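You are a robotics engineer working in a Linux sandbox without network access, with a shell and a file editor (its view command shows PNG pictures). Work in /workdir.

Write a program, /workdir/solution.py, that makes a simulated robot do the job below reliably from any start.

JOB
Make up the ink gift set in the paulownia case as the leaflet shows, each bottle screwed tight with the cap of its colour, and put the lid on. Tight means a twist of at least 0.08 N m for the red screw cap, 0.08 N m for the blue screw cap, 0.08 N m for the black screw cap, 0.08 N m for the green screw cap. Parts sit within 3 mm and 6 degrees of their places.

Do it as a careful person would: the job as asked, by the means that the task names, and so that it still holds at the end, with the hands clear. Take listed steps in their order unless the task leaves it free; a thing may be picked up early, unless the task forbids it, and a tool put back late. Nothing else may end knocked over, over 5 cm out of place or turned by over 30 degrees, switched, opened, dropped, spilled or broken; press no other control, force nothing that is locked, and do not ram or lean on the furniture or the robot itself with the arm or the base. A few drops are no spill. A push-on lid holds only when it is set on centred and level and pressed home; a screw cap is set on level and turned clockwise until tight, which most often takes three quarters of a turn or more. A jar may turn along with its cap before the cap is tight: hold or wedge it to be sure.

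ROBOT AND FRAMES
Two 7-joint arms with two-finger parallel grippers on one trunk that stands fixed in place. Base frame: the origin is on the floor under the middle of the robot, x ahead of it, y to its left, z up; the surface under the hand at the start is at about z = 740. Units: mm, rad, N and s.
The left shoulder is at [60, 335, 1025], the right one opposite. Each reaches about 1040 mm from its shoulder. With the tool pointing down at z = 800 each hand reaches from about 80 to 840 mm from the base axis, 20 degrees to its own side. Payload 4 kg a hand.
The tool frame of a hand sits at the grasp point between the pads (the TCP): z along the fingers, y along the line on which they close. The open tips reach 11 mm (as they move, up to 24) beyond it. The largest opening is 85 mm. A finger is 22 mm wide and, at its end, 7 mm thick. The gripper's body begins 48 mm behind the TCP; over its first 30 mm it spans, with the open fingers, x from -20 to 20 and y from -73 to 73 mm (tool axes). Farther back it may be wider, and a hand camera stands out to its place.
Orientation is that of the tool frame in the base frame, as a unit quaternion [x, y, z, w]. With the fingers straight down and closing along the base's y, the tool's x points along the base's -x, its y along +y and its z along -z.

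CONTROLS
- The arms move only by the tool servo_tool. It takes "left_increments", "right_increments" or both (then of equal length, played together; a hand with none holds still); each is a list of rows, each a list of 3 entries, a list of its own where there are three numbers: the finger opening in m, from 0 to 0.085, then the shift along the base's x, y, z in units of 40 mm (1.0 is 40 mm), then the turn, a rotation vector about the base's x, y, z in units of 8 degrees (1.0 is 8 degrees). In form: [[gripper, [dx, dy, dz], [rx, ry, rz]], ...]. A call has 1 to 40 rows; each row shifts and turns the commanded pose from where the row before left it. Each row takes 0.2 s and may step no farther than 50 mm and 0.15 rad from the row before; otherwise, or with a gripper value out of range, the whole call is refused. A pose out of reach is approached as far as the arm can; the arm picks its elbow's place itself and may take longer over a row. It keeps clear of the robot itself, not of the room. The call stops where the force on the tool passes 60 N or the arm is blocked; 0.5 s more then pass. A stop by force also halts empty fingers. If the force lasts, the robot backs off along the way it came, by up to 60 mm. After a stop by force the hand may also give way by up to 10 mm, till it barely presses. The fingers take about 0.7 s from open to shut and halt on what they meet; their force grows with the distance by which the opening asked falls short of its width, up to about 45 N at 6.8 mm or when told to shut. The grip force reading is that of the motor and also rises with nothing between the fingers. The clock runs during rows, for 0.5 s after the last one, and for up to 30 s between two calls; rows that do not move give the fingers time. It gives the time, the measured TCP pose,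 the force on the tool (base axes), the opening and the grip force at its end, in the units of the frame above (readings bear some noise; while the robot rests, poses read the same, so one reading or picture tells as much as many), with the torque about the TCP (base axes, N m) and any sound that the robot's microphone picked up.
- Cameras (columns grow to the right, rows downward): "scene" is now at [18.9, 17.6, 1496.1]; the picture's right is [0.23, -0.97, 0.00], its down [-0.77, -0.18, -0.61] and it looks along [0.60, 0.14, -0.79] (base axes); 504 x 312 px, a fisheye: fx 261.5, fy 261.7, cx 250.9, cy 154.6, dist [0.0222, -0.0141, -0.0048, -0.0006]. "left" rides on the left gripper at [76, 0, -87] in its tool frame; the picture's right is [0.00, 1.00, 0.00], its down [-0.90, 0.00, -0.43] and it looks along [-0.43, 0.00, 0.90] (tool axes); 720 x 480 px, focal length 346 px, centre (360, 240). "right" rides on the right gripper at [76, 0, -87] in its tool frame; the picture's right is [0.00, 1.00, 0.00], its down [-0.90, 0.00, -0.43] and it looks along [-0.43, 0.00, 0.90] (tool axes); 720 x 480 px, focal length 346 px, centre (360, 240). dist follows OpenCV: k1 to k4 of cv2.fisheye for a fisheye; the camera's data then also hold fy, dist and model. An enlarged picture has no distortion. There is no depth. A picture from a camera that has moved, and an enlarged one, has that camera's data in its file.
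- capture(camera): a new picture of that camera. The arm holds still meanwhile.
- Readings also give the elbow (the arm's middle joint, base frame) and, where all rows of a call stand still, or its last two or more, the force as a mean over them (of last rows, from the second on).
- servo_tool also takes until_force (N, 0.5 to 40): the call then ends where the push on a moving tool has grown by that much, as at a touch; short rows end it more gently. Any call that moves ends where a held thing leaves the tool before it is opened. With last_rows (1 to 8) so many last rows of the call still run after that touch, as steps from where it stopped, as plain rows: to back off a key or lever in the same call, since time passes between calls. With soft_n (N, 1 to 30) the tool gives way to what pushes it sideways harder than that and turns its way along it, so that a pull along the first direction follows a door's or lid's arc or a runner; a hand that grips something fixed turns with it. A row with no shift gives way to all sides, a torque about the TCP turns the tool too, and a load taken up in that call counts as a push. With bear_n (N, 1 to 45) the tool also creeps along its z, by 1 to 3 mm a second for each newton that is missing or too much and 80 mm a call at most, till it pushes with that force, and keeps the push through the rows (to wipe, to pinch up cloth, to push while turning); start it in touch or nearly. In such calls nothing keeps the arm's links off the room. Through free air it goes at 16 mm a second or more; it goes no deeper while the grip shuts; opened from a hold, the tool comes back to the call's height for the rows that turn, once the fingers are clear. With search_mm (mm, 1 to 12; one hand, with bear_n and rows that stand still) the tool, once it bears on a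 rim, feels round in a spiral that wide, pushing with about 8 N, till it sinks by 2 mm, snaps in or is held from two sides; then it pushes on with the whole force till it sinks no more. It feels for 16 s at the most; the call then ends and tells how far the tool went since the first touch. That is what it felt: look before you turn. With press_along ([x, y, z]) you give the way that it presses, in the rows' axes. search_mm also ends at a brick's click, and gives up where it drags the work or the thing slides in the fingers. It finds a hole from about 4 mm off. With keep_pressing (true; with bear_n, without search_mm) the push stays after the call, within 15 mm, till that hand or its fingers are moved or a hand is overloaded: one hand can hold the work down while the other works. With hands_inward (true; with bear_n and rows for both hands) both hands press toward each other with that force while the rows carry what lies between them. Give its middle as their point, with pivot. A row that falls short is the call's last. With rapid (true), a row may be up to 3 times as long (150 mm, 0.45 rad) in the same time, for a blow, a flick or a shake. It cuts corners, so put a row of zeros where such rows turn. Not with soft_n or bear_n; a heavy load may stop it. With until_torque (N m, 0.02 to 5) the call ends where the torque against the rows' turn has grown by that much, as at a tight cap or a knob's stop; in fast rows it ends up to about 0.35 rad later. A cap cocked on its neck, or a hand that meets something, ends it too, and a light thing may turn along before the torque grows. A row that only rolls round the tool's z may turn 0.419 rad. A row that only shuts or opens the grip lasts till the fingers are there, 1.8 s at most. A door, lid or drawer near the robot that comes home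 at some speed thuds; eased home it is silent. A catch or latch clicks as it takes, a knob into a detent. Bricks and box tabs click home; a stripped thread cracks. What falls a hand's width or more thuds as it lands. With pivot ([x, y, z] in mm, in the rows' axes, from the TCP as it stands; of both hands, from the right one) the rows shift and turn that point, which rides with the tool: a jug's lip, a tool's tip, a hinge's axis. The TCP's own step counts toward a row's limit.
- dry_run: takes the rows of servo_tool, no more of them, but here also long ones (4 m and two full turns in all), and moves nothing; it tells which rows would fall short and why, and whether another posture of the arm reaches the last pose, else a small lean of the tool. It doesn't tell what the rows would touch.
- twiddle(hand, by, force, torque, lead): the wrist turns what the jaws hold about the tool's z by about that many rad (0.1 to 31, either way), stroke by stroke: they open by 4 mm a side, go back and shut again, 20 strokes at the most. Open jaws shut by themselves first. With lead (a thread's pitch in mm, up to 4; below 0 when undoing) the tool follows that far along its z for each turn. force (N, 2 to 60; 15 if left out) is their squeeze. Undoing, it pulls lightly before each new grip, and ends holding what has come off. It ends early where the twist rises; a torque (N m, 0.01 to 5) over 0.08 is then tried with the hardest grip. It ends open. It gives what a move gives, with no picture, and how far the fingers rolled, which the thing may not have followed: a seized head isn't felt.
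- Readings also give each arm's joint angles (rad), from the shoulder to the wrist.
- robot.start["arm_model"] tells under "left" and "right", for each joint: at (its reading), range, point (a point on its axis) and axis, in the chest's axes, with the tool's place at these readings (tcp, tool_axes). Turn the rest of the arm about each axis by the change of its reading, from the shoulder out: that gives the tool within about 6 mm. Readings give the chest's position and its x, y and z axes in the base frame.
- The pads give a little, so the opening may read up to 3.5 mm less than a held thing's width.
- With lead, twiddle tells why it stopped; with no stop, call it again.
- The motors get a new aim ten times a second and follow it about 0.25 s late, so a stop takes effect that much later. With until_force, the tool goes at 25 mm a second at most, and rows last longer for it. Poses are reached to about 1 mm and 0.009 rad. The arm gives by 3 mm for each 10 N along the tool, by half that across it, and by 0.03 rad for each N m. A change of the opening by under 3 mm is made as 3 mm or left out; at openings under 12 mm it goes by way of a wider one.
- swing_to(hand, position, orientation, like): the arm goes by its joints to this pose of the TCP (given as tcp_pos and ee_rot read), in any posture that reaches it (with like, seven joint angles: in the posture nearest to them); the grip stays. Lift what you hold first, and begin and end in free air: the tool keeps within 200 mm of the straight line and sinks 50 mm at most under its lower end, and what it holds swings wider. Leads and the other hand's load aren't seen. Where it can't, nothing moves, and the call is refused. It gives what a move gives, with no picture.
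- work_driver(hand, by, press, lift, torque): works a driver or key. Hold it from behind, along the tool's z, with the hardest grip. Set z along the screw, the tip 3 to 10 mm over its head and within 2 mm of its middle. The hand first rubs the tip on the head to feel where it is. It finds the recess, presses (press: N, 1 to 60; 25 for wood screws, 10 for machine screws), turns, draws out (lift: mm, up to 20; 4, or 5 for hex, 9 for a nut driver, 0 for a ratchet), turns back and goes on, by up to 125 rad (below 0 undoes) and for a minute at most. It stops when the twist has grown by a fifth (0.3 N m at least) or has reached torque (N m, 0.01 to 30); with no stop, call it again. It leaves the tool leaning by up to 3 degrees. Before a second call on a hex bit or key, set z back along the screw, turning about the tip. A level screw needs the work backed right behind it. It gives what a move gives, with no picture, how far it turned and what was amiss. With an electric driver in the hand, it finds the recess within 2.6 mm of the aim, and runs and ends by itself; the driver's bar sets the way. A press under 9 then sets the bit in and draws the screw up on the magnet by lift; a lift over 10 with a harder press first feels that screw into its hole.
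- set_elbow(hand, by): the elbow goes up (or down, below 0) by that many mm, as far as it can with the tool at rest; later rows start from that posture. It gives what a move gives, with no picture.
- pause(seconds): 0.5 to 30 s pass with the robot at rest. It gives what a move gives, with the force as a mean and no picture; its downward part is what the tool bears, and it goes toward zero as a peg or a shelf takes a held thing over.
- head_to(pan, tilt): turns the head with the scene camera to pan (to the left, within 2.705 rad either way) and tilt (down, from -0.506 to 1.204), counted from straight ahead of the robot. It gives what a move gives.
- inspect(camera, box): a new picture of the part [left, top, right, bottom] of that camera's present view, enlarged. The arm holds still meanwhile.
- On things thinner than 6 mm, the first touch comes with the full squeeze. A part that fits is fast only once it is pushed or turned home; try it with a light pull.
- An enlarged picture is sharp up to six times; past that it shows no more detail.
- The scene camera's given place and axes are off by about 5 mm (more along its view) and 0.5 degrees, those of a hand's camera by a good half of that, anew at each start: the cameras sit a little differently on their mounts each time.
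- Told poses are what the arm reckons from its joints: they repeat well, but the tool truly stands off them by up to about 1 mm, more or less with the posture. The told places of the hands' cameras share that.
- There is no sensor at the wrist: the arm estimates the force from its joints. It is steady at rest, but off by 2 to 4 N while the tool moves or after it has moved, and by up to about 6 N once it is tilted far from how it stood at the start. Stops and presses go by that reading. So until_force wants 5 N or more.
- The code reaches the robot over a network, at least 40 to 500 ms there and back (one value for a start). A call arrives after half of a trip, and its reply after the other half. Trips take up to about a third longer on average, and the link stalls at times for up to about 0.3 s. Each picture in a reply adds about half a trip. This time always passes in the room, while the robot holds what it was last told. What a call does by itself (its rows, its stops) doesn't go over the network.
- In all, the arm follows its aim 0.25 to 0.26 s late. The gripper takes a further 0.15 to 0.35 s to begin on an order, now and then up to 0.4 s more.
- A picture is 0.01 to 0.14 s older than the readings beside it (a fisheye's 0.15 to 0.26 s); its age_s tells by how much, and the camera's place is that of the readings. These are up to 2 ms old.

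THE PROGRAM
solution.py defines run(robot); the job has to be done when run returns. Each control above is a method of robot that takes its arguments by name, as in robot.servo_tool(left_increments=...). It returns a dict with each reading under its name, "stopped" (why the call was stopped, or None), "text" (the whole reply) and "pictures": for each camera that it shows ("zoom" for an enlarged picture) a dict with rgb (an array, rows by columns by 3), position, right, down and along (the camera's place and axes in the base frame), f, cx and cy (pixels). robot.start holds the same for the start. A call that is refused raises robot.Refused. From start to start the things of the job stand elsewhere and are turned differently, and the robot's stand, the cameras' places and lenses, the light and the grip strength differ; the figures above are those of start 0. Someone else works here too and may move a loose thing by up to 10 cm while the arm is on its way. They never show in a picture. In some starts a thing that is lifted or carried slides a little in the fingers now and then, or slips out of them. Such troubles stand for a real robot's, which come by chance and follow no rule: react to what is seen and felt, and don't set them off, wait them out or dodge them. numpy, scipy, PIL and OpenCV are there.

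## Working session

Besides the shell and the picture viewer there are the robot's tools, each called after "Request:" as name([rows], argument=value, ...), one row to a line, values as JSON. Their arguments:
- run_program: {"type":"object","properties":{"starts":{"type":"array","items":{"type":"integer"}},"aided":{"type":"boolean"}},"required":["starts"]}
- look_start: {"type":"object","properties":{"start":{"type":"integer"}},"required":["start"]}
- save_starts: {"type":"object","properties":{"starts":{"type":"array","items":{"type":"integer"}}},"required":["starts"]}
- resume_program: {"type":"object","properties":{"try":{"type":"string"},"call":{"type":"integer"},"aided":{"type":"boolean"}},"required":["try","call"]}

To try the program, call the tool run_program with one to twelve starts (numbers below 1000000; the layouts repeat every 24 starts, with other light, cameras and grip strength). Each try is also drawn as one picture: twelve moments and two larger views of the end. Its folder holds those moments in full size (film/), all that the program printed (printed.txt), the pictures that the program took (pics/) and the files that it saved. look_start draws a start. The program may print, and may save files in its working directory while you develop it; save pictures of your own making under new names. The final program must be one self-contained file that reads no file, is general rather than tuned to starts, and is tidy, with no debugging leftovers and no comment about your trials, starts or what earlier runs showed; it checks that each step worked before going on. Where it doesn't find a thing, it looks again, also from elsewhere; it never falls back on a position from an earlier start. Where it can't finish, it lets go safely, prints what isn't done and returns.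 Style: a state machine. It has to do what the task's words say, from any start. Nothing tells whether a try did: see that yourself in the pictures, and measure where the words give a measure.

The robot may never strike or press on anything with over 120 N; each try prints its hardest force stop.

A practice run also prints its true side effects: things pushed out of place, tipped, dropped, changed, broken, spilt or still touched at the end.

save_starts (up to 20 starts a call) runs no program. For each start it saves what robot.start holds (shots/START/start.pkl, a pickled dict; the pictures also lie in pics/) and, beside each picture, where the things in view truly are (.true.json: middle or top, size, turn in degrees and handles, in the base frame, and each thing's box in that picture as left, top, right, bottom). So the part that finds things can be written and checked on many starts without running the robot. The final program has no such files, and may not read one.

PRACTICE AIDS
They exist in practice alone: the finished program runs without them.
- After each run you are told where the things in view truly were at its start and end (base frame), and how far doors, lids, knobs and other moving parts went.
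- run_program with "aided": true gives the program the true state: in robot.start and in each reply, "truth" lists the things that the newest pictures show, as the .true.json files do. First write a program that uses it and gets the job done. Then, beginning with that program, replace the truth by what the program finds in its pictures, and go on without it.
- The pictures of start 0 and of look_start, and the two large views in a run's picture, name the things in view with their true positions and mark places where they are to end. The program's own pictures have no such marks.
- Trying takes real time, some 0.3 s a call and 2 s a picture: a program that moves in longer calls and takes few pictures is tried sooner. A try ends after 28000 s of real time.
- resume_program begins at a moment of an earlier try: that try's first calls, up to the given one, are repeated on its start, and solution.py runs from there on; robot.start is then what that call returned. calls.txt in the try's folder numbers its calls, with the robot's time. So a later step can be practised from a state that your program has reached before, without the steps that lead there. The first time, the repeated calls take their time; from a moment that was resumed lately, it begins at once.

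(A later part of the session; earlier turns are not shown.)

```bash
cd /workdir; cat src/50_hand.py src/60_plan.py
```

```text
# ---------------------------------------------------------------- the arms

DOWN = frame(rotvec=(0, np.pi, 0))
WRIST = np.array([0.0, 0.0, -309.4])
UPPER_ARM, FOREARM, REACH = 420.8, 314.4, 722.0
ELBOW_PLAY = 0.35
STROKE = 346 * DEG
PARK = np.array([340.0, 480.0, 1040.0])
ROW_SHIFT, ROW_TURN, CALL_ROWS = 44.0, 0.14, 40


def pointing_down(position, yaw):
    """A tool pose with the fingers down; at yaw 0 the camera is on the robot's side."""
    return upright(*position, yaw) @ DOWN


def heading(tool):
    return yaw_of(tool @ DOWN)


def lean_of(tool):
    """The rotation vector that leans the tool out of the vertical."""
    return rotvec_of(tool @ inverse(pointing_down((0, 0, 0), heading(tool))))


def between(start, end, share):
    pose = frame(rotvec=share * rotvec_of(end @ inverse(start))) @ start
    pose[:3, 3] = start[:3, 3] + share * (end[:3, 3] - start[:3, 3])
    return pose


def paced(poses, pace, turn=ROW_TURN):
    """One pose for each row along a path, starting and ending gently."""
    costs = [max(norm(b[:3, 3] - a[:3, 3]) / pace, norm(rotvec_of(b @ inverse(a))) / turn, 1e-6)
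             for a, b in zip(poses, poses[1:])]
    marks = np.r_[0, np.cumsum(costs)]
    ease = 0.35 if pace > 12 else 1.0
    for count in itertools.count(1):
        rank = np.minimum(np.arange(count), np.arange(count)[::-1])
        steps = np.minimum(1.0, ease * (rank + 1))
        if steps.sum() >= marks[-1]:
            break
    spots = np.interp(np.cumsum(steps) / steps.sum() * marks[-1], marks, np.arange(len(poses)))
    legs = np.minimum(spots.astype(int), len(poses) - 2)
    return [between(poses[leg], poses[leg + 1], spot - leg) for leg, spot in zip(legs, spots)]


class Slip(Exception):
    """What the hand held has left the fingers."""


class Blocked(Exception):
    """A move through what should be free air was stopped."""


class CaseMoved(Exception):
    """The case isn't where it was."""


class Hand:
    """One arm with its gripper and camera."""

    def __init__(self, robot, name):
        self.robot, self.name = robot, name
        self.side = 1 if name == "left" else -1
        self.shoulder = np.array([60.0, 335.0 * self.side, 1025.0])
        self.camera_error = np.eye(4)
        self.read(robot.start)
        self.aim, self.grip, self.width = self.pose.copy(), 85.0, 0.0
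        self.loaded = self.parked = False
        self.other = None

    def read(self, reply):
        turn = Rotation.from_quat(reply[self.name + "_ee_rot"]).as_rotvec()
        self.pose = frame(reply[self.name + "_tcp_pos"], turn)
        self.force = np.array(reply[self.name + "_ft_force"])
        self.torque = np.array(reply[self.name + "_wrist_torque"])
        self.opening = reply[self.name + "_opening"]
        self.joints = reply[self.name + "_joint angles"]
        self.elbow = np.array(reply[self.name + "_elbow"])

    def solids(self):
        """The hand, the forearm and the upper arm as (shape, pose)."""
        solids = [(hand_shape(self.opening), self.pose)]
        for end in (carry(self.pose, WRIST), self.shoulder):
            turn = Rotation.align_vectors([end - self.elbow], [UP])[0].as_rotvec()
            solids.append((Shape().cylinder(65, (-60, norm(end - self.elbow) + 50)), frame(self.elbow, turn)))
        return solids

    def overreach(self, tool):
        """By how much the wrist would lie beyond the stretched arm."""
        return norm(carry(tool, WRIST) - self.shoulder) - REACH

    def inward(self, point):
        return unit((self.shoulder - point) * (1, 1, 0))

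    def pulled_in(self, tool):
        """The pose, moved toward the shoulder as far as the reach demands."""
        for _ in range(4):
            tool = shifted(tool, self.inward(carry(tool, WRIST)) * max(0.0, self.overreach(tool)))
        return tool

    def bearing(self, tool):
        away = -self.inward(carry(tool, WRIST))
        return np.arctan2(away[1], away[0])

    def posture(self, tool):
        """The joint angles that reach the pose with the elbow on top."""
        away, bearing = carry(tool, WRIST) - self.shoulder, self.bearing(tool)
        elbow = np.arccos(min(1.0, (away @ away - UPPER_ARM ** 2 - FOREARM ** 2) / (2 * UPPER_ARM * FOREARM)))
        lean = np.arccos(unit(away)[2]) - np.angle(UPPER_ARM + FOREARM * np.exp(1j * elbow))
        forearm = upright(0, 0, 0, bearing) @ frame(rotvec=(0, lean + elbow, 0))
        roll, bend, spin = Rotation.from_rotvec(rotvec_of(inverse(forearm) @ tool @ HALF_TURN)).as_euler("ZYZ")
        return np.array([-self.side * bearing, lean, 0, elbow, self.side * roll, bend, self.side * spin])

    def wound_heading(self, tool, last_joint):
        """The tool's heading, counted on from the side that the wrist is wound to."""
        expected = self.bearing(tool) + self.side * (np.pi - last_joint)
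        return expected + wrap(heading(tool) - expected)

    def wound_back(self, tool):
        """The heading from which the hand can turn clockwise the farthest, as seen from above."""
        return self.bearing(tool) + self.side * np.pi + STROKE / 2

    def room_clockwise(self):
        return self.wound_heading(self.aim, self.joints[6]) - self.wound_back(self.aim) + STROKE

    def take_in(self, reply):
        """Reads the reply to a move. Tells whether the move ran to its end."""
        stopped = reply["stopped"] or "stopped in row" in reply["text"]
        for hand in (self, self.other):
            hand.read(reply)
            if stopped:
                hand.aim = hand.pose.copy()
        if self.loaded and ("left the tool" in reply["text"] or self.opening < self.grip + 1.2):
            self.loaded = False
            raise Slip
        return not stopped

    def play(self, poses, **options):
        """Runs through the poses, a row for each. Tells whether all rows were run."""
        for first in range(0, len(poses), CALL_ROWS):
            rows = []
            for pose in poses[first:first + CALL_ROWS]:
                shift = np.round(pose[:3, 3] - self.aim[:3, 3], 1)
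                turn = rotvec_of(pose @ inverse(self.aim))
                rows.append([self.grip / 1000, (shift / 40).tolist(), (turn / (8 * DEG)).tolist()])
                self.aim = frame(self.aim[:3, 3] + shift, rotvec_of(pose))
            reply = self.robot.servo_tool(**{self.name + "_increments": rows}, **options)
            trace("play", self, len(rows), options, reply)
            if not self.take_in(reply):
                return False
        return True

    def swing(self, goal, last_joint=None):
        """Goes to the goal by the joints, and ends with the elbow on top."""
        like = self.posture(goal)
        if last_joint is not None:
            like[6] = np.clip(last_joint + wrap(like[6] - last_joint), -STROKE / 2, STROKE / 2)
        reply = self.robot.swing_to(hand=self.name, position=goal[:3, 3].tolist(), like=like.tolist(),
                                    orientation=Rotation.from_rotvec(rotvec_of(goal)).as_quat().tolist())
        trace("swing", self, reply)
        self.aim, self.parked = goal, False
        if not self.take_in(reply):
            raise Blocked

    def move(self, *poses, pace=ROW_SHIFT, rest=0, **options):
        path = paced([self.aim, *poses], pace)
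        return self.play(path + path[-1:] * rest, **options)

    def move_exactly(self, goal, pace=12):
        """Moves through free air and corrects what is left of the error."""
        self.move(goal, pace=pace, rest=2)
        for _ in range(2):
            shift, turn = self.pose[:3, 3] - goal[:3, 3], rotvec_of(self.pose @ inverse(goal))
            shift, turn = shift * (np.abs(shift) > 0.7), turn * (np.abs(turn) > 0.35 * DEG)
            if shift.any() or turn.any():
                self.aim = shifted(turned(goal, turn, goal[:3, 3]), shift)
                self.move(goal, pace=pace, rest=2)

    def make_up_error(self):
        """Lets the next move make up for how far the tool is sideways off its aim."""
        self.aim = shifted(self.pose, (self.aim[2, 3] - self.pose[2, 3]) * UP)

    def look(self):
        hiders = [(gripper_shape(self.opening), self.pose), *self.other.solids()[:0 if self.other.parked else 1]]
        return View(self.robot.capture(camera=self.name)["pictures"][self.name], self.camera_error, hiders)

    def close_on(self, width):
        """Shuts the fingers. Tells whether they hold a thing of that width."""
        self.width, self.grip = width, max(0.0, width - 7)
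        self.play([self.aim])
        self.loaded = -3.5 < self.opening - width < 2.5
        return self.loaded

    def let_go(self, opening, retreat=25):
        self.grip, self.loaded = min(opening, 85.0), False
        self.play([self.aim])
        self.move(self.aim @ frame((0, 0, -retreat)), pace=12)

    def route(self, goal, height):
        """Up to the height, across with the wrist kept within its range, and down to the goal."""
        yaws = self.wound_heading(self.aim, self.joints[6]), self.wound_heading(goal, self.posture(goal)[6])
        ends = [np.r_[pose[:2, 3], max(height, pose[2, 3])] for pose in (self.aim, goal)]
        leans = lean_of(self.aim), lean_of(goal)
        poses = []
        for share in np.linspace(0, 1, 25):
            place, yaw, lean = (a + share * (b - a) for a, b in (ends, yaws, leans))
            poses.append(self.pulled_in(turned(pointing_down(place, yaw), lean, place)))
        return [*poses, goal]

    def follow(self, route, pace=ROW_SHIFT):
        """Runs a route in legs. The elbow wanders as the wrist turns or leans, and is brought back on top."""
        self.parked = False
        winding = np.ptp(np.unwrap([heading(pose) - self.bearing(pose) for pose in route]))
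        leaning = max(norm(lean_of(pose)) for pose in route)
        legs = np.array_split(route[:-1], 1 + int(winding / (95 * DEG) + 2.5 * leaning ** 2))
        for leg in legs:
            through = self.move(*leg, pace=pace)
            if not through:
                break
            self.raise_elbow()
        if not (through and self.move(*route[-2:], pace=pace, rest=1)):
            self.move(shifted(self.aim, 25 * UP), pace=12)
            self.raise_elbow()
            raise Blocked

    def raise_elbow(self):
        if abs(self.joints[2]) > ELBOW_PLAY:
            with contextlib.suppress(self.robot.Refused):
                self.swing(self.pulled_in(shifted(self.aim, 50 * self.joints[2] ** 2 * UP)), self.joints[6])

    def park(self):
        if not self.parked:
            goal = pointing_down(PARK * (1, self.side, 1), self.side * 90 * DEG)
            self.follow(self.route(goal, TABLE + 150))
            self.parked = True


class Head:
    """The head with the scene camera."""

    EYE = np.array([20.0, 0.0, 1495.0])
    FOCAL, CENTRE = 261.0, np.array([252, 156])

    def __init__(self, robot, hands):
        self.robot, self.hands = robot, hands
        self.camera_error = np.eye(4)

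    def look(self, point, span):
        """An enlarged picture that is about `span` wide at the point."""
        away = point - self.EYE
        self.robot.head_to(pan=float(np.arctan2(away[1], away[0])),
                           tilt=float(min(np.arctan2(-away[2], norm(away[:2])), 1.2)))
        half = int(np.clip(self.FOCAL * np.arctan(span / 2 / norm(away)), 42, 150))
        box = np.r_[self.CENTRE - half, self.CENTRE + half].tolist()
        picture = self.robot.inspect(camera="scene", box=box)["pictures"]["zoom"]
        return View(picture, self.camera_error, [solid for hand in self.hands for solid in hand.solids()])


# ---------------------------------------------------------------- planning

CARRY_HEIGHT = TABLE + 72
MEETING_HEIGHT = TABLE + 170
PINCH = 6.0
FINGER_ROOM = 16.0
FALLEN = 35 * DEG
LEANS = sorted(grid(spread(24, 3), spread(14, 1)) * DEG, key=lambda lean: norm(lean * (1, 4)))


@dataclasses.dataclass
class Grasp:
    hand: Hand
    tool: np.ndarray      # the tool as the fingers close
    hold: np.ndarray      # the thing in the tool frame once it is lifted
    width: float          # between the pads
    depth: float          # how far the thing reaches in between the fingers
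    direct: bool = False  # whether the thing can go into the case without a new grip
    room: float = FINGER_ROOM  # by how much the fingers open wider than the thing


def clearance(shape, pose, things):
    """The gap between a shape and the nearest of the things."""
    points = np.vstack([carry(thing.pose, np.vstack([thing.shape.points, thing.shape.hull()]))
                        for thing in things] + [np.zeros((0, 3))])
    return shape.distance(carry(inverse(pose), points)).min(initial=100)


def leaned_into_reach(hand, tool, about):
    """The pose, leaned about a point toward the shoulder until the arm reaches it."""
    axis = np.cross(UP, hand.inward(about))
    for degrees in range(0, 42, 2):
        pose = turned(tool, axis * degrees * DEG, about)
        if hand.overreach(pose) <= 0:
            break
    return hand.pulled_in(pose)


def viewpoint(hand, point, yaw, height=175.0):
    """A tool pose from which the camera sees the point clear of the fingers."""
    tool = pointing_down((*point[:2], TABLE + height), yaw) @ frame((20, 0, 0))
    return leaned_into_reach(hand, tool, point)


def usual_grip(kind, spot, yaw, pitch=0.0, roll=0.0):
    """The tool in the frame of a thing as it takes it from above, and the thing in the tool once lifted."""
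    pinch = pointing_down((spot, 0, kind.tips + PINCH + 11 * (abs(pitch) + abs(roll))), yaw)
    pitched = frame(rotvec=(0, pitch, 0)) @ frame((0, 0, PINCH - finger_reach(kind.width)))
    return pinch @ frame(rotvec=(roll, 0, 0)) @ pitched, inverse(pinch @ pitched)


def usual_places(kind):
    return itertools.product(kind.spots, np.arange(0, 360, 180 if kind.sides == 2 else 15) * DEG)


def reaches_place(hand, thing, hold, case):
    return hand.overreach(shifted(case @ thing.place, (thing.kind.entry + 8) * UP) @ inverse(hold)) <= 0


def grasps_at(hand, thing, spot, yaw, case):
    """The grasp with the least lean that the hand reaches; for a long thing also one that reaches its place."""
    kind, grasps = thing.kind, []
    for pitch, roll in LEANS:
        tool, hold = usual_grip(kind, spot, yaw, pitch, roll)
        short_by = hand.overreach(shifted(thing.pose @ tool, 20 * UP))
        if short_by > 130 and not (pitch or roll):
            break
        if short_by > 0:
            continue
        reaches = reaches_place(hand, thing, hold, case)
        if reaches or not grasps:
            steady = kind.width < 15 or bool(grasps) or not (pitch or roll)
            grasps.append(Grasp(hand, thing.pose @ tool, hold, kind.width, kind.depth(), reaches and steady))
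        if reaches or kind not in (LONG_DIVIDER, BED, PEN, LID):
            break
    return grasps


def grasps_across(hand, thing, waist):
    """Grasps from above at a waist of a thing that has fallen over."""
    hull, middle = thing.shape.hull(), carry(thing.pose, waist)
    height = middle[2] - carry(thing.pose, hull)[:, 2].min()
    yaws = np.arange(0, 360, 90 if thing.kind.sides else 10) * DEG
    axes = [*np.c_[np.cos(yaws), np.sin(yaws), 0 * yaws], *([UP, -UP] if thing.kind.sides == 2 else [])]
    for axis, pitch in itertools.product(axes, spread(24, 6) * DEG):
        width, across = np.ptp(hull @ axis), thing.pose[:3, :3] @ axis
        if width > 60 or abs(across[2]) > np.sin(FALLEN):
            continue
        across[2] *= abs(across[2]) > 0.15
        turn = axes_from(across, -UP) @ frame(rotvec=(0, pitch, 0))
        bite = min(PINCH, height - 1 - np.abs(turn[2, :2]) @ (11, width / 2 + 15))
        tool = frame(middle) @ turn @ frame((0, 0, bite - finger_reach(width)))
        if bite > -2 and hand.overreach(shifted(tool, 20 * UP)) <= 0:
            hold = inverse(tool) @ thing.pose
            squaring = np.cross(hold[:3, :3] @ axis, (0, 1, 0))
            yield Grasp(hand, tool, turned(hold, squaring, carry(hold, waist)), width, bite + min(height, 30))


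def plan_grasp(scene, hands, thing):
    """The grasp that keeps clear of the neighbours, leans least and needs no second grip."""
    kind, fallen = thing.kind, tilt_of(thing.pose) > FALLEN
    if fallen:
        neighbours = scene.others(thing)
        grasps = [grasp for hand in hands for waist in kind.waists for grasp in grasps_across(hand, thing, waist)]
    else:
        neighbours = scene.others(thing, thing.stand, scene.rack if kind in DIVIDERS else None)
        grasps = [grasp for hand in hands for spot, yaw in usual_places(kind)
                  for grasp in grasps_at(hand, thing, spot, yaw, scene.case.pose)]

    def gap(grasp):
        return clearance(hand_shape(grasp.width + FINGER_ROOM), grasp.tool, neighbours)

    def cost(grasp):
        roll, pitch, _ = lean_of(grasp.tool) @ grasp.tool[:3, :3] / DEG
        last_joint = grasp.hand.posture(grasp.tool)[6]
        return (max(0.0, 12 - gap(grasp)) ** 2 / 8 + fallen * abs(grasp.hold[0, 3]) / 50
                + abs(pitch) / 4 + abs(roll) + (0 if grasp.direct else 30 if kind.width < 10 else 7)
                + grasp.hand.overreach(grasp.tool) / 100
                + abs(last_joint - (0 if kind.sides == 2 else 2.4)) / 10 + (abs(last_joint) > 2.9))

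    for grasp in sorted(grasps, key=cost):
        if not fallen or any(second_grips(kind, grasp.hold, grasp.width)):
            return dataclasses.replace(grasp, room=FINGER_ROOM if gap(grasp) > 2 else FINGER_ROOM / 2)
    return None


def second_grips(kind, held, width):
    """The usual grips for which a hand that holds the thing so leaves room, as (merit, hold, way up)."""
    in_the_way, shape = hand_shape(width + 8).filling(8), hand_shape(kind.width + FINGER_ROOM)
    ways_up = (np.eye(4), UPSIDE_DOWN) if kind in DIVIDERS else (np.eye(4),)
    for (spot, yaw), way_up, shallower in itertools.product(usual_places(kind), ways_up, (0, 4, 8)):
        hold = frame((0, 0, shallower)) @ usual_grip(kind, spot, yaw)[1]
        gap = shape.distance(carry(hold @ way_up @ inverse(held), in_the_way)).min()
        if gap > 1.8:
            yield min(gap, 8) - 2 * shallower, hold, way_up


def plan_handover(scene, giver, thing, held):
    """Where one hand offers a thing that it holds anyhow, and how the other takes it in the usual grip."""
    kind, taker, giving = thing.kind, giver.other, inverse(held)
    meeting = np.r_[free_spot(scene, thing, np.eye(4))[:2, 3].clip((420, -60), (500, 60)), MEETING_HEIGHT]
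    plans = []
    for merit, hold, way_up in second_grips(kind, held, giver.width):
        taking = inverse(hold @ way_up)
        both_hands = giving[:3] + taking[:3]
        level = axes_from(giver.side * (taking - giving)[:3, 2], 0.05 * giving[:3, 0] - both_hands[:, 2])
        pose = frame(meeting) @ inverse(level)
        direct = kind in DIVIDERS and merit > 0 and reaches_place(taker, thing, hold, scene.case.pose)
        plans.append((merit - abs(taker.posture(pose @ taking)[6]) / 10, pose @ giving,
                      Grasp(taker, pose @ taking, hold, kind.width, kind.depth(), direct)))
    return max(plans, key=lambda plan: plan[0], default=[None] * 3)[1:]


def free_spot(scene, thing, turn):
    """A pose on the bare table, within easy reach of both hands, to set a thing down turned so."""
    turn = frame(rotvec=rotvec_of(turn))
    level = TABLE - carry(turn, thing.shape.hull())[:, 2].min()
    poses = [shifted(turn, place) for place in grid(range(290, 480, 20), spread(200, 20), [level])]
    return max(poses, key=lambda pose: min(clearance(thing.shape, pose, scene.others(thing)), 50)
               - norm(pose[:2, 3] - (430, 0)) / 20)


def bent_routes(scene, hand, route, thing, hold):
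    """Yields the route bent sideways, the best first: short, and over bare table in case a held thing falls."""
    *poses, goal = route
    share = np.linspace(0, 1, len(poses))
    bends = grid(*[spread(300, 100)] * 4).reshape(-1, 2, 2)
    shifts = 3 * np.c_[share * (1 - share) ** 2, share ** 2 * (1 - share)] @ bends
    paths = np.array(poses)[:, :2, 3] + shifts
    risks = 5.0 * ((paths[..., 0] < 300) | (np.abs(paths[..., 1]) > 540) | (norm(paths - hand.shoulder[:2]) > 710))
    if hold is not None:
        length, width, _ = np.ptp(thing.shape.hull(), axis=0)
        spine = grid(spread(max(length - width, 0) / 2, 50), [0], [0])
        under = np.array([carry(pose @ hold, spine)[:, :2] for pose in poses]) + shifts[:, :, None]
        clutter = np.vstack([carry(other.pose, other.shape.filling(15)) for other in scene.others(thing)])
        gaps = cKDTree(clutter[:, :2]).query(under, distance_upper_bound=100)[0].min(2) - width / 2
        risks += np.clip(1 - gaps / 30, 0, 1)
    costs = (norm(np.diff(paths, axis=1)) * (1 + 2.5 * (risks[:, 1:] + risks[:, :-1]))).sum(1)
    costs += norm(bends).sum(1) / 20
    for nearer in (-600, 200, 400, 600):
        best = np.where(bends[:, :, 0].sum(1) <= -nearer, costs, np.inf).argmin()
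        yield [hand.pulled_in(shifted(pose, (*shift, 0))) for pose, shift in zip(poses, shifts[best])] + [goal]
```

```bash
cd /workdir; sed -n 1,330p src/70_job.py
```

```text
# ---------------------------------------------------------------- the job

State = enum.Enum("State", "SURVEY CALIBRATE CHOOSE FIND GRASP STAGE PRESENT ALIGN INSERT RELEASE CHECK PRESS "
                           "SCREW BRACE REGRIP UNSCREW SEARCH SWEEP EXAMINE HAND_OVER FIND_CASE FINISH DONE")
PATIENCE = 10    # how often a state may come up for one part
HOVER = 10.0     # gap under a part that waits over its place
LEAD = 3.0       # of the bottles' thread, for each turn
TWIST = 0.28     # N m at which a cap counts as tight, well above both the need and the noise
SEATED = 2.5     # how high a part may stand and be taken as home
PECKS = ((0, 0), (0, 0), (1, 0), (-1, 0), (0, 1), (0, -1))
PEN_ON_REST = frame((9, 0, 13))
SLIDES = (  # by how much better it has to fit that a part has slid in the fingers, and how far
    (0.0, slack((0.8, 1, 0.7), (0.3, 0.3, 2))),
    (0.06, slack((6, 1, 6), (0.3, 5, 6))),
    (0.12, slack((10, 1, 10), (0.3, 25, 10))),
)


class Job:
    """The state machine. Each state is a method that returns the next state."""

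    def __init__(self, robot):
        self.robot = robot
        self.hands = left, right = Hand(robot, "left"), Hand(robot, "right")
        left.other, right.other = right, left
        self.head = Head(robot, self.hands)
        self.scene = Scene()
        self.visits = collections.Counter()
        self.last = None    # the state before the present one
        self.hand = None    # the working hand
        self.holder = None  # the other one while it holds the case down; else it is parked
        self.part = None    # the part whose turn it is
        self.hold = None    # its pose in the tool frame while it is held
        self.target = None  # its place in the case, as the working hand reckons it
        self.tight = 0      # in how many grips running a cap has been felt tight

    def run(self, state=State.SURVEY):
        while state is not State.DONE:
            self.visits[state] += 1
            trace("state", self, state)
            if self.visits[state] > PATIENCE:
                print(f"Giving up: {state.name} keeps failing.")
                state = State.DONE if state is State.FINISH else State.FINISH
                continue
            present = state
            try:
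                state = getattr(self, state.name.lower())()
            except Slip:
                trace("note", "SLIP", self.hand.pose @ self.hold)
                self.part.pose, self.hold = self.hand.pose @ self.hold, None
                state = State.EXAMINE
            except CaseMoved:
                state = State.FIND_CASE
            except (Blocked, self.robot.Refused) as trouble:
                print(f"{state.name} was interrupted: {trouble!r}")
                trace("note", "INTERRUPTED", repr(trouble))
            self.last = present
        missing = [part.name for part in self.scene.parts if not part.packed]
        print("Not done: " + ", ".join(missing) if missing else "The gift set is made up.")

    # ------------------------------------------------------------ states: getting to know the scene

    def survey(self):
        """Clears the head's view and finds the case."""
        self.use(None)
        view = self.head.look(np.array([570, 0, TABLE]), 720)
        for table_map in itertools.chain([TableMap(view)], self.tour()):
            if self.scene.locate(self.scene.case, [table_map]):
                self.scene.orient(self.scene.case, [table_map.view])
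                return State.CALIBRATE
        return State.FINISH

    def calibrate(self):
        """Finds how the three cameras sit, from their views of the case; then maps the table."""
        case = self.scene.case
        for hand in self.hands[::-1]:
            self.use(hand)
            views = []
            for yaw in np.arange(4) * 90 * DEG * hand.side:
                self.travel(viewpoint(hand, case.position, yaw, 150))
                views.append(hand.look())
            error, pose, share = calibrate(views, case.pose)
            trace("note", "calibrated", error, pose, share)
            if share < 0.85:
                return State.SURVEY
            hand.camera_error, case.pose = error, pose
        self.use(None)
        view = self.head.look(case.position, 330)
        seen, share = fit(case.shape, case.pose, [view], slack((22, 22, 8), (0.5, 0.5, 1.5)))
        trace("note", "head", share)
        if share < 0.75:
            return State.SURVEY
        self.head.camera_error = inverse(view.told) @ case.pose @ inverse(seen) @ view.pose
        self.scene.survey(self.overview())
        return State.CHOOSE

    def choose(self):
        """Takes up the next part of the leaflet."""
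        self.visits.clear()
        self.tight = 0
        self.part = next((part for part in self.scene.parts if not part.packed), None)
        return State.FIND if self.part else State.FINISH

    def find(self):
        """Measures the part from above with the nearer hand's camera."""
        scene, part, stand = self.scene, self.part, self.stand()
        if stand.pose is None:
            return State.SEARCH
        hand = self.use_nearer(stand.position)
        yaw = hand.bearing(pointing_down(stand.position, 0)) + hand.side * 0.3
        if stand.kind.sides == 2:
            yaw += wrap(yaw_of(stand.pose) + np.pi / 2 - yaw, np.pi)
        self.travel(viewpoint(hand, stand.position, yaw), grip=85)
        view = hand.look()
        if part.kind in DIVIDERS:
            found = scene.refine(part, view, level_slack(8, 3))
        else:
            found = scene.locate(stand, [TableMap(view)])
        if not found:
            return State.SEARCH
        self.tell_ends([view])
        if part.kind is PEN:
            part.pose = max((stand.pose @ turn @ PEN_ON_REST for turn in (np.eye(4), HALF_TURN)),
                            key=lambda pose: glint_fit(view, pose, slack((1, 1, 0), 0.6))[1])
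        return State.GRASP

    # ------------------------------------------------------------ states: packing a part

    def grasp(self):
        grasp = plan_grasp(self.scene, self.hands, self.part)
        if grasp is None:
            return State.SEARCH
        trace("note", "grasp", grasp.hand.name, grasp.tool[:3, 3], heading(grasp.tool) / DEG,
              lean_of(grasp.tool) @ grasp.tool[:3, :3] / DEG, grasp.direct)
        hand = self.use(grasp.hand)
        if not self.take(grasp):
            return State.EXAMINE if self.visits[State.GRASP] > 1 else State.SEARCH
        hand.move(shifted(hand.aim, 20 * UP), pace=8)
        if self.askew():
            return State.HAND_OVER
        return State.PRESENT if grasp.direct else State.STAGE

    def stage(self):
        """Sets the part down where it can be gripped better."""
        self.set_down()
        return State.FIND if tilt_of(self.part.pose) < FALLEN and self.part.kind.width > 10 else State.EXAMINE

    def present(self):
        """Holds the part over the case with its front to the head's camera, and measures the grip."""
        part, hand = self.part, self.hand
        self.target = self.scene.case.pose @ part.place
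        if part.kind in (SHORT_DIVIDER, BOTTLE, CAP, CUP):
            turn = np.pi - heading(self.tool_at(0))
            if part.kind.sides:
                turn -= wrap(turn, 2 * np.pi / part.kind.sides)
            self.hold = self.hold @ upright(0, 0, 0, -turn)
        if part.kind is SHORT_DIVIDER:
            self.target = shifted(self.target, (-120, 0, 20)) @ upright(0, 0, 0, -hand.side * 115 * DEG)
        tried = []
        for _ in range(part.kind.sides or 1):
            self.travel(self.tool_at(part.kind.entry + 2 * HOVER))
            view = self.sight(SLIDES)
            evidence = front_evidence(view, part.kind, hand.pose @ self.hold)
            trace("note", "front", float(evidence))
            if evidence > 0:
                return State.ALIGN
            tried.append((evidence, self.hold))
            self.hold = self.hold @ upright(0, 0, 0, 2 * np.pi / part.kind.sides)
        self.hold = max(tried, key=lambda trial: trial[0])[1]
        return State.ALIGN

    def align(self):
        """Measures once more from just over the place. What has tipped too far is gripped anew."""
        part, hand = self.part, self.hand
        goal = self.tool_at(part.kind.entry + HOVER)
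        if self.askew(1.5 * DEG if part.kind is CAP else FALLEN):
            return State.STAGE
        if abs(wrap(heading(goal) - heading(hand.aim))) > 0.5:
            self.travel(goal)
        else:
            hand.move(goal, pace=12, rest=2)
        self.sight(SLIDES[:1 if part.kind is SHORT_DIVIDER else 2])
        return State.INSERT

    def insert(self):
        kind, hand = self.part.kind, self.hand
        if self.enter():
            if kind is CAP:
                return State.SCREW
            hand.move(self.tool_at(kind.drop or -3), pace=6, until_force=15)
            trace("where", "down")
            if kind is LID or kind.drop + SEATED < self.height() < kind.entry - 15:
                self.bear(28)
                trace("where", "pushed")
                self.bear(0)
            if self.height() < kind.drop + 4:
                return State.RELEASE
        hand.move(shifted(hand.pose, (kind.entry + HOVER - self.height()) * UP), pace=4)
        return State.STAGE if kind.width > 10 and self.visits[State.INSERT] % 2 == 0 else State.PRESENT

    def release(self):
        self.let_go(8)
        return State.CHECK

    def check(self):
        """Looks whether the part sits in its place."""
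        part, hand, scene = self.part, self.hand, self.scene
        self.target = scene.case.pose @ part.place
        self.travel(viewpoint(hand, self.target[:3, 3], np.pi, 150), grip=85)
        views = self.views()
        if part.kind is LID:
            on = scene.refine(part, views[0], slack(4, 2), self.target)
            return State.PRESS if on and self.last is not State.PRESS else State.EXAMINE
        self.anchor(views, [(part.shape, self.target)])
        if part.kind is PEN:
            pose, merit = glint_fit(views[0], self.target, slack((12, 3, 0), 3))
            trace("note", "pen", inverse(self.target) @ pose, merit)
            in_groove = merit > 0.15 and abs((inverse(scene.case.pose) @ pose)[0, 3]) < 6
            return self.pack() if in_groove else State.EXAMINE
        others = scene.solids(part)
        _, seated_share = fit(part.shape, self.target, views, slack(1.2, 1.5), others=others)
        trace("seated", views, part, self.target, _, seated_share, others)
        pose, share = fit(part.shape, shifted(self.target, 9 * UP), views,
                          slack((1.2, 1.2, 12), (1, 4, 1.5)), others=others)
        trace("seated", views, part, self.target, pose, share, others)
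        raised = pose[2, 3] - self.target[2, 3]
        if part.kind is CAP:
            part.pose = shifted(self.target, max(raised, -1) * UP)
            if self.tight < 2:
                return State.REGRIP if self.holder else State.BRACE
        if seated_share > 0.6 and (raised < SEATED or share < seated_share + 0.07):
            return self.pack()
        return State.PRESS if self.last is not State.PRESS or self.visits[State.PRESS] % 2 else State.EXAMINE

    def press(self):
        """Presses the part home with the finger tips, and feels how high it then stands."""
        part, hand = self.part, self.hand
        grip, gaps = 30 if part.kind is CUP else 0, []
        height = part.shape.hull()[:, 2].max() + finger_reach(grip)
        for spot in {LONG_DIVIDER: (0, -100, 100), BED: (-22, 100, -100)}.get(part.kind, (0,)):
            top = pointing_down(carry(self.target, (spot, 0, height)), np.pi)
            self.travel(shifted(top, 35 * UP), grip)
            hand.move(shifted(top, -22 * UP), pace=5, until_force=35)
            gaps.append(hand.pose[2, 3] - top[2, 3])
            hand.move(shifted(top, 35 * UP), pace=12)
        trace("note", "pressed", gaps)
        if max(np.abs(gaps[-2:])) < SEATED:
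            return self.pack()
        return State.UNSCREW if part.kind is CAP else State.CHECK

    def pack(self):
        self.scene.pack(self.part)
        return State.CHOOSE

    # ------------------------------------------------------------ states: the caps

    def screw(self):
        """Turns the cap as far as the wrist goes, pressing it down lightly.

        It is tight once the twist stops the hand twice running, or the pads slide down on it.
        """
        hand, signs = self.hand, 0
        self.bear(7)
        axis = (hand.aim @ self.hold)[:2, 3]
        while signs < 2 and hand.room_clockwise() > 0.3:
            depth = hand.pose[2, 3] - hand.aim[2, 3]
            if depth < 5:
                hand.move(shifted(hand.aim, np.r_[axis - (hand.aim @ self.hold)[:2, 3], depth - 7]), pace=4, rest=2)
            level = hand.pose[2, 3]
            free = hand.play(self.helix(min(0.6, hand.room_clockwise() - 0.1)), until_torque=TWIST)
            slid = level - hand.pose[2, 3] > 1.3
            signs = 2 if slid else 0 if free else signs + 1
            trace("turn", free, level - hand.pose[2, 3], hand, signs)
        self.tight = self.tight + 1 if signs == 2 else 0
        self.bear(0)
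        return State.RELEASE

    def brace(self):
        """One hand, leaning out of the other's way, holds the case down by a far corner."""
        worker = self.hands[int(self.part.place[0, 3] > 0)] if self.part.place[0, 3] else self.hand
        holder = worker.other
        corner = self.scene.case.pose @ upright(-118 * holder.side, 44, RIM, (1 - holder.side) * np.pi / 2)
        tool = corner @ DOWN @ frame(rotvec=(0, -35 * DEG, 0)) @ frame((-11, 0, -finger_reach(0)))
        self.hand, holder.grip = worker, 0.0
        holder.follow(holder.route(shifted(tool, 25 * UP), TABLE + 130))
        holder.move_exactly(shifted(tool, 5 * UP))
        holder.move(shifted(tool, -6 * UP + holder.inward(tool[:3, 3])), pace=4)
        holder.play([holder.aim] * 5, bear_n=14, press_along=[0, 0, -1], keep_pressing=True)
        trace("note", "braced", holder.pose[:3, 3] - tool[:3, 3], holder.force)
        self.holder = holder
        if abs(holder.pose[2, 3] - tool[2, 3]) > 5:
            self.use(worker)
        return State.CHECK

    def regrip(self):
        """Winds the wrist back and takes the cap anew."""
        yaw = np.pi if self.tight else self.hand.wound_back(pointing_down(self.part.position, 0))
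        return State.SCREW if self.take_cap(yaw) else State.EXAMINE

    def unscrew(self):
        """Takes off a cap that has jammed before it was down."""
        hand = self.hand
        if not self.take_cap(hand.wound_back(pointing_down(self.part.position, 0)) - 340 * DEG):
            return State.CHECK
        hand.play(self.helix(-330 * DEG))
        hand.move(shifted(hand.aim, 25 * UP), pace=5)
        self.tight = 0
        self.use(hand)
        return State.STAGE

    # ------------------------------------------------------------ states: mishaps and the end

    def search(self):
        """Looks for the part all over the table with the head: on its foot, or lying anyhow."""
        self.use(None)
        maps = self.overview()
        standing = self.stand() in self.scene.survey(maps)
        if not (standing and self.visits[State.SEARCH] % 2) and self.scene.spot(self.stand(), maps):
            return State.EXAMINE
        return State.FIND if standing else State.SWEEP

    def sweep(self):
        """Looks for the part all over the table with the hands' cameras."""
        for table_map in self.tour():
            if self.scene.spot(self.stand(), [table_map]) and (state := self.examine()) is not State.SEARCH:
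                return state
        return State.SEARCH if self.visits[State.SWEEP] < 2 else State.FINISH

    def examine(self):
        """Looks from several sides at where the part is thought to be, to see how it lies."""
```

```bash
cd /workdir; sed -n 330,600p src/70_job.py; cat dev/debug.py
```

```text
        """Looks from several sides at where the part is thought to be, to see how it lies."""
        part, spot = self.part, self.part.position
        hand, views = self.use_nearer(spot), []
        for winding in (4.6, 2.5, 0.4):
            yaw = hand.bearing(pointing_down(spot, 0)) + hand.side * winding
            self.travel(viewpoint(hand, spot, yaw), grip=85)
            views.append(hand.look())
        trace("examine_extra", self, views)
        part.stand = None
        if not self.scene.examine(part, [TableMap(view) for view in views]):
            return State.SEARCH
        self.tell_ends(views)
        off = inverse(self.scene.case.pose @ part.place) @ part.pose
        in_place = norm(off[:2, 3]) < 6 and off[2, 3] < max(part.kind.entry - 12, 9) and tilt_of(off) < 10 * DEG
        front_known = self.visits[State.ALIGN] or part.kind not in (BOTTLE, LONG_DIVIDER)
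        return State.CHECK if in_place and front_known and self.last is not State.CHECK else State.GRASP

    def hand_over(self):
        """Passes a part that had fallen over to the other hand, which takes it the right way up."""
        giver = self.use(self.hand)
        offer, grasp = plan_handover(self.scene, giver, self.part, self.hold)
        if grasp is None or not self.askew():
            return State.STAGE
        trace("note", "handover", giver.posture(offer), grasp.hand.posture(grasp.tool))
        self.travel(offer)
        self.part.pose = offer @ self.hold
        taken = self.take(grasp)
        if taken:
            giver.let_go(giver.width + FINGER_ROOM, 60)
        self.use(self.hand)
        return State.PRESENT if taken and grasp.direct else State.STAGE

    def find_case(self):
        """Takes the hand out of the head's view, and looks for the case."""
        hand = self.use(self.hand)
        self.travel(shifted(hand.aim, (380, 380 * hand.side, TABLE + 150) - hand.aim[:3, 3]))
        self.part.pose = None if self.hold is None else hand.pose @ self.hold
        if not self.scene.locate_case([TableMap(self.head.look(self.scene.case.position, 620))]):
            return State.FIND_CASE
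        trace("note", "case", self.scene.case.pose)
        return State.CHECK if self.hold is None else State.PRESENT

    def finish(self):
        """Lets go of what is still held, in its place or on the table, and clears the hands."""
        if self.hold is not None:
            off = carry(inverse(self.scene.case.pose @ self.part.place), (self.hand.pose @ self.hold)[:3, 3])
            if norm(off) < self.part.kind.entry:
                self.let_go(8)
            else:
                self.set_down()
        self.use(None)
        return State.DONE

    # ------------------------------------------------------------ moving

    def use(self, hand):
        """Makes this the working hand, with the other one parked."""
        if self.holder:
            holder, self.holder = self.holder, None
            holder.move(shifted(holder.aim, 45 * UP), pace=12, rest=2)
            holder.aim = holder.pose.copy()
        for other in sorted(self.hands, key=lambda other: -other.side * other.pose[1, 3]):
            if other is not hand:
                other.park()
        self.hand = hand
        return hand

    def use_nearer(self, point):
        return self.use(min(self.hands, key=lambda hand: norm(hand.shoulder - point)))

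    def travel(self, goal, grip=None, hand=None):
        """Takes a hand, else the working one, to the goal: over the things and round the leaflet."""
        hand = hand or self.hand
        hand.grip = hand.grip if grip is None else grip
        hold = self.hold if hand is self.hand else None
        bodies = [(hand_shape(hand.grip), np.eye(4)), *([] if hold is None else [(self.part.shape, hold)])]
        below = max(pose[2, 3] - carry(pose @ offset, shape.hull())[:, 2].min()
                    for pose in hand.route(goal, TABLE)[::4] for shape, offset in bodies)
        leaflet = [thing for thing in self.scene.others() if thing.kind is LEAFLET]
        for route in bent_routes(self.scene, hand, hand.route(goal, CARRY_HEIGHT + below), self.part, hold):
            if all(clearance(shape, pose @ offset, leaflet) > 15
                   for pose in route[2:-3] for shape, offset in bodies):
                break
        hand.follow(route, ROW_SHIFT if hold is None else 30)

    def take(self, grasp):
        """Looks at the part once more from close by, and grips it. Tells whether it is held."""
        hand, stand, offered = grasp.hand, self.stand(), grasp.hand.other.loaded
        planned = stand.pose
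        near = hand.pulled_in(grasp.tool @ frame((0, 0, -grasp.depth - 30)))
        self.travel(near, grasp.width + grasp.room, hand)
        if not (self.scene.refine(stand, hand.look(), slack(4, 6) if offered else level_slack(3, 2)) or offered):
            return False
        tool = stand.pose @ inverse(planned) @ grasp.tool
        hand.move_exactly(tool @ frame((0, 0, -grasp.depth - 3)))
        if not hand.move(tool, pace=8, rest=2, until_force=12):
            hand.move(hand.pose @ frame((0, 0, -0.5)), pace=4, rest=1)
        if not ((inverse(hand.pose) @ tool)[2, 3] < min(5.5, grasp.depth - 2) and hand.close_on(grasp.width)):
            trace("note", "NOT TAKEN", hand.opening, hand.force, inverse(hand.pose) @ tool)
            hand.let_go(grasp.width + grasp.room, grasp.depth + 10)
            return False
        off = inverse(hand.pose) @ tool
        trace("note", "closed", hand.opening, hand.force, off)
        self.hand, self.hold = hand, frame(off[:3, 3] * (1, 0, 1), rotvec_of(off) * (0, 1, 0)) @ grasp.hold
        return True

    def take_cap(self, yaw):
        tool, hold = usual_grip(CAP, 0, yaw - yaw_of(self.part.pose))
        return self.take(Grasp(self.hand, self.part.pose @ tool, hold, CAP.width, CAP.depth()))

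    def let_go(self, room):
        hand = self.hand
        self.part.pose, self.hold = hand.pose @ self.hold, None
        hand.let_go(hand.width + room)

    def set_down(self):
        """Sets the held part on a free spot, as nearly upright as the hand may lean for it."""
        pose = pointing_down((0, 0, 0), heading(self.hand.aim)) @ self.hold
        righting = min(tilt_of(pose), 30 * DEG) if tilt_of(pose) < 60 * DEG else 0
        spot = free_spot(self.scene, self.part, frame(rotvec=unit(np.cross(pose[:3, 2], UP)) * righting) @ pose)
        tool = spot @ inverse(self.hold)
        self.travel(shifted(tool, 40 * UP))
        self.hand.move(shifted(tool, -6 * UP), pace=4, until_force=7)
        trace("note", "staged", self.hand.pose @ self.hold, self.hand.force)
        self.let_go(FINGER_ROOM)

    def bear(self, depth):
        """Aims that far below where the tool is held up; the arm's give makes 1.2 N of each mm."""
        hand = self.hand
        deeper = depth - (hand.pose[2, 3] - hand.aim[2, 3])
        hand.move(shifted(hand.aim, deeper * (hand.inward(hand.aim[:3, 3]) / 15 - UP)), pace=4, rest=2)

    def helix(self, turn):
        """Poses that turn the held cap clockwise by that angle, following the thread."""
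        aim = self.hand.aim
        return [shifted(turned(aim, -angle * UP, (aim @ self.hold)[:3, 3]), -angle / (2 * np.pi) * LEAD * UP)
                for angle in np.linspace(0, turn, int(abs(turn) / 0.07) + 2)[1:]]

    def tool_at(self, height):
        """The tool pose that holds the part so high over its place."""
        return shifted(self.target, height * UP) @ inverse(self.hold)

    def askew(self, limit=FALLEN):
        return tilt_of(DOWN @ self.hold) > limit

    def height(self):
        """How far the highest corner of the held part is above where it belongs."""
        hull = self.part.shape.hull()
        return (carry(inverse(self.target) @ self.hand.pose @ self.hold, hull) - hull)[:, 2].max()

    def enter(self):
        """Tries the place, and then spots around it, until the part goes in."""
        hand, above = self.hand, self.part.kind.entry + 3
        hand.move_exactly(self.tool_at(above), 5)
        for miss in PECKS:
            hand.move(shifted(self.tool_at(above), (*miss, 0)), pace=4)
            if self.dip(np.r_[miss, 0]):
                return True
            if self.askew():
                break
            hand.make_up_error()
        return False

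    def dip(self, miss):
        """Lowers the part bit by bit until it is well in, with one wiggle where it is held up."""
        hand, kind = self.hand, self.part.kind
        enough, wiggled = max(kind.entry - 6, kind.drop + 2.5), False
        for _ in range(8):
            goal = max(min(self.height(), kind.entry) - 3.5, kind.drop)
            hand.move(shifted(self.tool_at(goal), miss), pace=2, rest=2)
            if kind in (LONG_DIVIDER, BED, LID):
                self.sight(SLIDES[:2])
            trace("where", "dip")
            if self.height() > max(goal + 1.5, enough):
                if wiggled:
                    break
                self.wiggle(shifted(hand.aim, (hand.pose[2, 3] - hand.aim[2, 3] - 1.5) * UP), 1.1)
                wiggled = True
                trace("where", "wiggled")
            if self.height() <= enough:
                return True
        return False

    def wiggle(self, tool, radius):
        """Rubs the part round in small circles, turning it a little to and fro."""
        poses = []
        twist = radius / max(norm(self.part.shape.hull()[:, :2]).max(), 40)
        for angle in np.arange(16) * np.pi / 4:
            pose = shifted(tool, radius * np.array([np.cos(angle), np.sin(angle), 0]))
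            poses.append(turned(pose, UP * twist * np.sin(1.5 * angle), pose[:3, 3]))
        self.hand.play(poses + [tool] * 3)

    # ------------------------------------------------------------ measuring

    def stand(self):
        """What is looked for to find the part: the glass pen is found by its rest."""
        return self.part.stand or self.part

    def overview(self):
        return [TableMap(self.head.look(np.array([570, y, TABLE]), 720)) for y in (350, -350, 0)]

    def tour(self):
        """Yields maps from each hand's camera, taken all over its side of the table."""
        for hand, (x, y) in itertools.product(self.hands, ((400, 400), (400, 100), (660, 100), (660, 400))):
            self.use(hand)
            self.travel(viewpoint(hand, np.array([x, y * hand.side, TABLE]), np.pi, 230), grip=85)
            yield TableMap(hand.look())

    def tell_ends(self, views):
        """Settles which way round the bed or the lid lies."""
        part = self.part
        if part.kind is BED:
            self.scene.orient(part, views)
        if part.kind is LID and sum(brand_evidence(view, part.pose) for view in views) < 0:
            part.pose = part.pose @ HALF_TURN

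    def views(self):
        """Pictures of the case from the working hand and from the head."""
        return self.hand.look(), self.head.look(self.scene.case.position + 30 * UP, 335)

    def anchor(self, views, held):
        """Measures the case, in the end by the first view alone, and sets the other views by it."""
        case, pivot = self.scene.case, self.hand.pose
        others = [*self.scene.solids(case, self.part), *held]
        rough, share = fit(case.shape, case.pose, views, slack((7, 7, 1.5), (0.2, 0.2, 4)), pivot, others)
        trace("note", "rough", float(share))
        if share < 0.55:
            raise CaseMoved
        here, share = fit(case.shape, rough, views[:1], slack(1.5, (0.2, 0.2, 0.5)), pivot, others)
        trace("anchor", views[0], case, here, share, others, pivot)
        for view in views[1:]:
            register(view, case.shape, here, others)
        ends = borne_out([Match(views[-1], CASE_ENDS, here, 2, others)], here)
        trace("note", "ends", float(ends))
        if ends < 0.6:
            raise CaseMoved
        self.target = here @ self.part.place
        self.scene.move_case(here)

    def sight(self, slides):
        """Measures the case and how the part sits in the fingers. Gives the head's view."""
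        part, hand = self.part, self.hand
        pose, pads = hand.pose @ self.hold, hand.pose @ frame((0, 0, 15))
        views = self.views()
        if part.kind is not LID:
            self.anchor(views, [(part.shape, pose)])
        others = self.scene.solids(part)
        if part.kind is not PEN:
            fits = []
            for rank, (doubt, play) in enumerate(slides):
                tipping = 0.05 if part.kind is CAP and rank < 2 else 1
                spinning = 1 if part.kind is BOTTLE else 0.1
                seen, share = fit(part.shape, pose, views, play * (1, 1, 1, 1, tipping, spinning), pads, others)
                trace("inhand", views, part, pose, seen, share, others, pads)
                fits.append((seen, share - doubt))
            pose = max(fits, key=lambda result: result[1])[0]
            self.hold = inverse(hand.pose) @ pose
        if part.kind is LID and self.height() > LID.entry - 2:
            register(views[1], part.shape, pose, others)
            self.anchor(views[1:], [(part.shape, pose)])
        return views[1]


def run(robot):
    Job(robot).run()


# ======== development only
import pickle as _pk, traceback as _tb
np.set_printoptions(precision=2, suppress=True, linewidth=200)
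_log = open('log.txt', 'w', buffering=1)
_S = dict(n=0, calls=0, clock=0, truth=None)
def _six(p): return np.r_[p[:3, 3], rotvec_of(p) / DEG]
def _fmt(x):
    if isinstance(x, np.ndarray):
        if x.shape == (4, 4): x = _six(x)
        return '[' + ' '.join('%.2f' % v if abs(v) < 10 else '%.1f' % v for v in x) + ']'
    return '%.2f' % x if isinstance(x, float) else str(x)
def _say(*a): print(*map(_fmt, a), file=_log)
def _draw(tag, v, shape, pose, others):
    im = (255 * (np.clip(v.image[:, :, ::-1], 0, 255) / 255.) ** 0.75).astype(np.uint8).copy()
    m = Match(v, shape, pose, 2, others); px = v.project(carry(pose, m.points)); ok = m.found.copy(); ok[m.found] = np.abs(m.errors(pose)) < 1
    for u, o in zip(px, ok): cv2.circle(im, tuple(int(round(x * 16)) for x in u), 12, (0, 255, 0) if o else (0, 0, 255), -1, cv2.LINE_AA, 4)
    _S['n'] += 1; name = 'd%03d_%s.jpg' % (_S['n'], tag.replace(' ', '')); cv2.imwrite(name, im); return name[:4]
def _truth(pose, shape):
    if not _S['truth']: return ''
    h = shape.hull(); c = carry(pose, (h.min(0) + h.max(0)) / 2)
    t = min(_S['truth'], key=lambda t: norm(np.array(t['centre']) - c))
    return 'T:' + _fmt(c - t['centre']) + ' yaw %.1f tilt %s' % (wrap(yaw_of(pose) - t['yaw'] * DEG) / DEG, t.get('tilt'))
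_dumpf = open('fits.pkl', 'wb')
_View0 = View.__init__
def _View1(s, *a): _View0(s, *a); s.call = _S['calls']
View.__init__ = _View1
def _plain(o): return [(sh.boxes, sh.cylinders, p) for sh, p in o]
def _dump(tag, name, vs, guess, pose, others, pivot=None):
    _pk.dump(dict(tag=tag, name=name, views=[(v.call, v.pose, _plain(v.hiders)) for v in vs], guess=guess, pose=pose, others=_plain(others), pivot=pivot, truth=_S['truth']), _dumpf); _dumpf.flush()
def trace(tag, *a):
    if tag == 'refine': _dump(tag, a[0].name, [a[1]], a[2], a[3], a[5])
    if tag == 'anchor': _dump(tag, 'case', [a[0]], a[1].pose, a[2], a[4], a[5])
    if tag in ('inhand', 'seated'): _dump(tag, a[1].name, a[0], a[2], a[3], a[5], *a[6:])
    if tag == 'state':
        job, st = a; _S['job'] = job; _say('==', st.name, job.part.name if job.part else '', 'call', _S['calls'], 't', int(_S['clock']))
        _pk.dump(dict(things=[(t.pose, t.packed) for t in job.scene.things], hands=[(h.camera_error, h.aim, h.grip) for h in job.hands], flags=[(h.loaded, h.parked) for h in job.hands], widths=[h.width for h in job.hands], visits={k.name: v for k, v in job.visits.items()}, holder=job.holder and job.holder.name, tight=job.tight, head=job.head.camera_error,
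                      hand=job.hand and job.hand.name, part=job.part and job.part.name, state=st.name, extra={k: v for k, v in vars(job).items() if isinstance(v, np.ndarray)}, moved=_S.get('moved')), open('state%03d.pkl' % _S['calls'], 'wb'))
        if 'HOOK' in globals(): HOOK(job, st)
    elif tag == 'note': _say('  ', *a)
    elif tag == 'text': _say('  ', ' / '.join(l for l in a[0]['text'].split('\n') if not l.startswith(('left_', 'right_', 'chest', 'head', 'clock', 'left joints', 'right joints'))).replace('the force on the tool changed by as much as was asked; the commanded pose now lies on the row', 'FORCE'))
    elif tag == 'play':
        hand, n, opt, r = a
        if r['stopped'] or 'stopped' in r['text'] or 'short' in r['text'] or 'sound' in r['text'] or 'heard' in r['text']: trace('text', r)
    elif tag == 'locate': _say('   locate', a[0].name, *['%.2f/%.2f %s' % (f[1], f[2], _fmt(f[3][:2, 3])) for f in a[1][:2]], _truth(a[1][0][3], a[0].shape) if a[1] else '')
    elif tag == 'refine':
        th, v, g, p, s, o = a; _say('   refine', inverse(g) @ p, float(s), _truth(p, th.shape), _draw('refine', v, th.shape, p, o))
    elif tag == 'examine_extra':
        job, vs = a; hv = job.head.look(job.part.position, 400); trace('truth')
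        _pk.dump(dict(tag='examine', name=job.part.name, views=[(v.call, v.pose, _plain(v.hiders)) for v in [*vs, hv]], guess=job.part.pose, pose=job.part.pose, others=_plain(job.scene.solids(job.part)), things=[(t.pose, t.packed) for t in job.scene.things], pivot=None, truth=_S['truth']), _dumpf); _dumpf.flush()
    elif tag == 'examine':
        th, vs, p, s, w, o, m = a
        if s > 0.5: _say('   examine', float(m), float(s), int(w), p[:3, 3], 'tilt %.0f' % (tilt_of(p) / DEG), _truth(p, th.shape), _draw('examine', vs[-1], th.shape, p, o))
    elif tag == 'orient': _say('   orient', *[float(f[1]) for f in a[1]])
    elif tag == 'anchor':
        v, case, p, s, o, tool = a; piv = upright(*tool[:2, 3], TABLE + 30); _say('   anchor', inverse(piv) @ p @ inverse(case.pose) @ piv, float(s), _draw('anchor', v, case.shape, p, o))
    elif tag in ('inhand', 'seated'):
        vs, part, g, p, s, o = a[:6]; pads = a[6] if tag == 'inhand' else g
        _say('   ' + tag, inverse(pads) @ p @ inverse(g) @ pads, float(s), _truth(p, part.shape), [_draw(tag, v, part.shape, p, o) for v in vs][0])
    elif tag == 'turn':
        free, sunk, h, signs = a
        if signs or sunk > 0.9: _say('   turn', free, float(sunk), float(h.room_clockwise()), h.pose[:3, 3], h.force[2], h.torque[2], signs, 'other', _S['reply'][('left' if h.side < 0 else 'right') + '_ft_force'])
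    elif tag == 'swing':
        h, r = a; j = np.array(r[h.name + '_joint angles'])
        if abs(h.joints[2]) > 0.95 or abs(j[2]) > 0.3: _say('   swing', h.name, np.array(h.joints), j)
        if r['stopped'] or 'stopped' in r['text'] or 'short' in r['text']: trace('text', r)
    elif tag == 'where':
        j = _S['job']; _say('  ', a[0], j.height(), inverse(j.target) @ j.hand.pose @ j.hold, j.hand.force, j.hand.torque)
    elif tag == 'truth':
        job = _S['job']; key = job.part.name.rstrip(' 1234').split()
        for t in _S['truth'] or []:
            if all(k in t['name'] for k in key): _say('   TRUTH', t['name'], t['centre'], t['yaw'], t.get('tilt'))
class _Spy:
    def __init__(s, r): s.r = r
    def __getattr__(s, k):
        f = getattr(s.r, k)
        if k in ('start', 'Refused'): return f
        def g(**kw):
            try: r = f(**kw)
            except s.r.Refused as e: _say('   REFUSED', k, str(e)[:200]); raise
            _S['calls'] += 1; _S['clock'] = r.get('clock', _S['clock'])
            if 'left_tcp_pos' in r:
                _S['moved'] = _S['calls']; _S['reply'] = r; wide = max(r['left_elbow'][1], -r['right_elbow'][1])
                if wide > max(_S.get('wide', 0), 520): _S['wide'] = wide; _say('   WIDE', r['left_elbow'], r['right_elbow'])
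            if r.get('truth'): _S['truth'] = r['truth'] if isinstance(r['truth'], list) else r['truth'].get('things')
            return r
        return g
_run = run
def run(robot):
    try: _run(_Spy(robot))
    except Exception: _say(_tb.format_exc())
```

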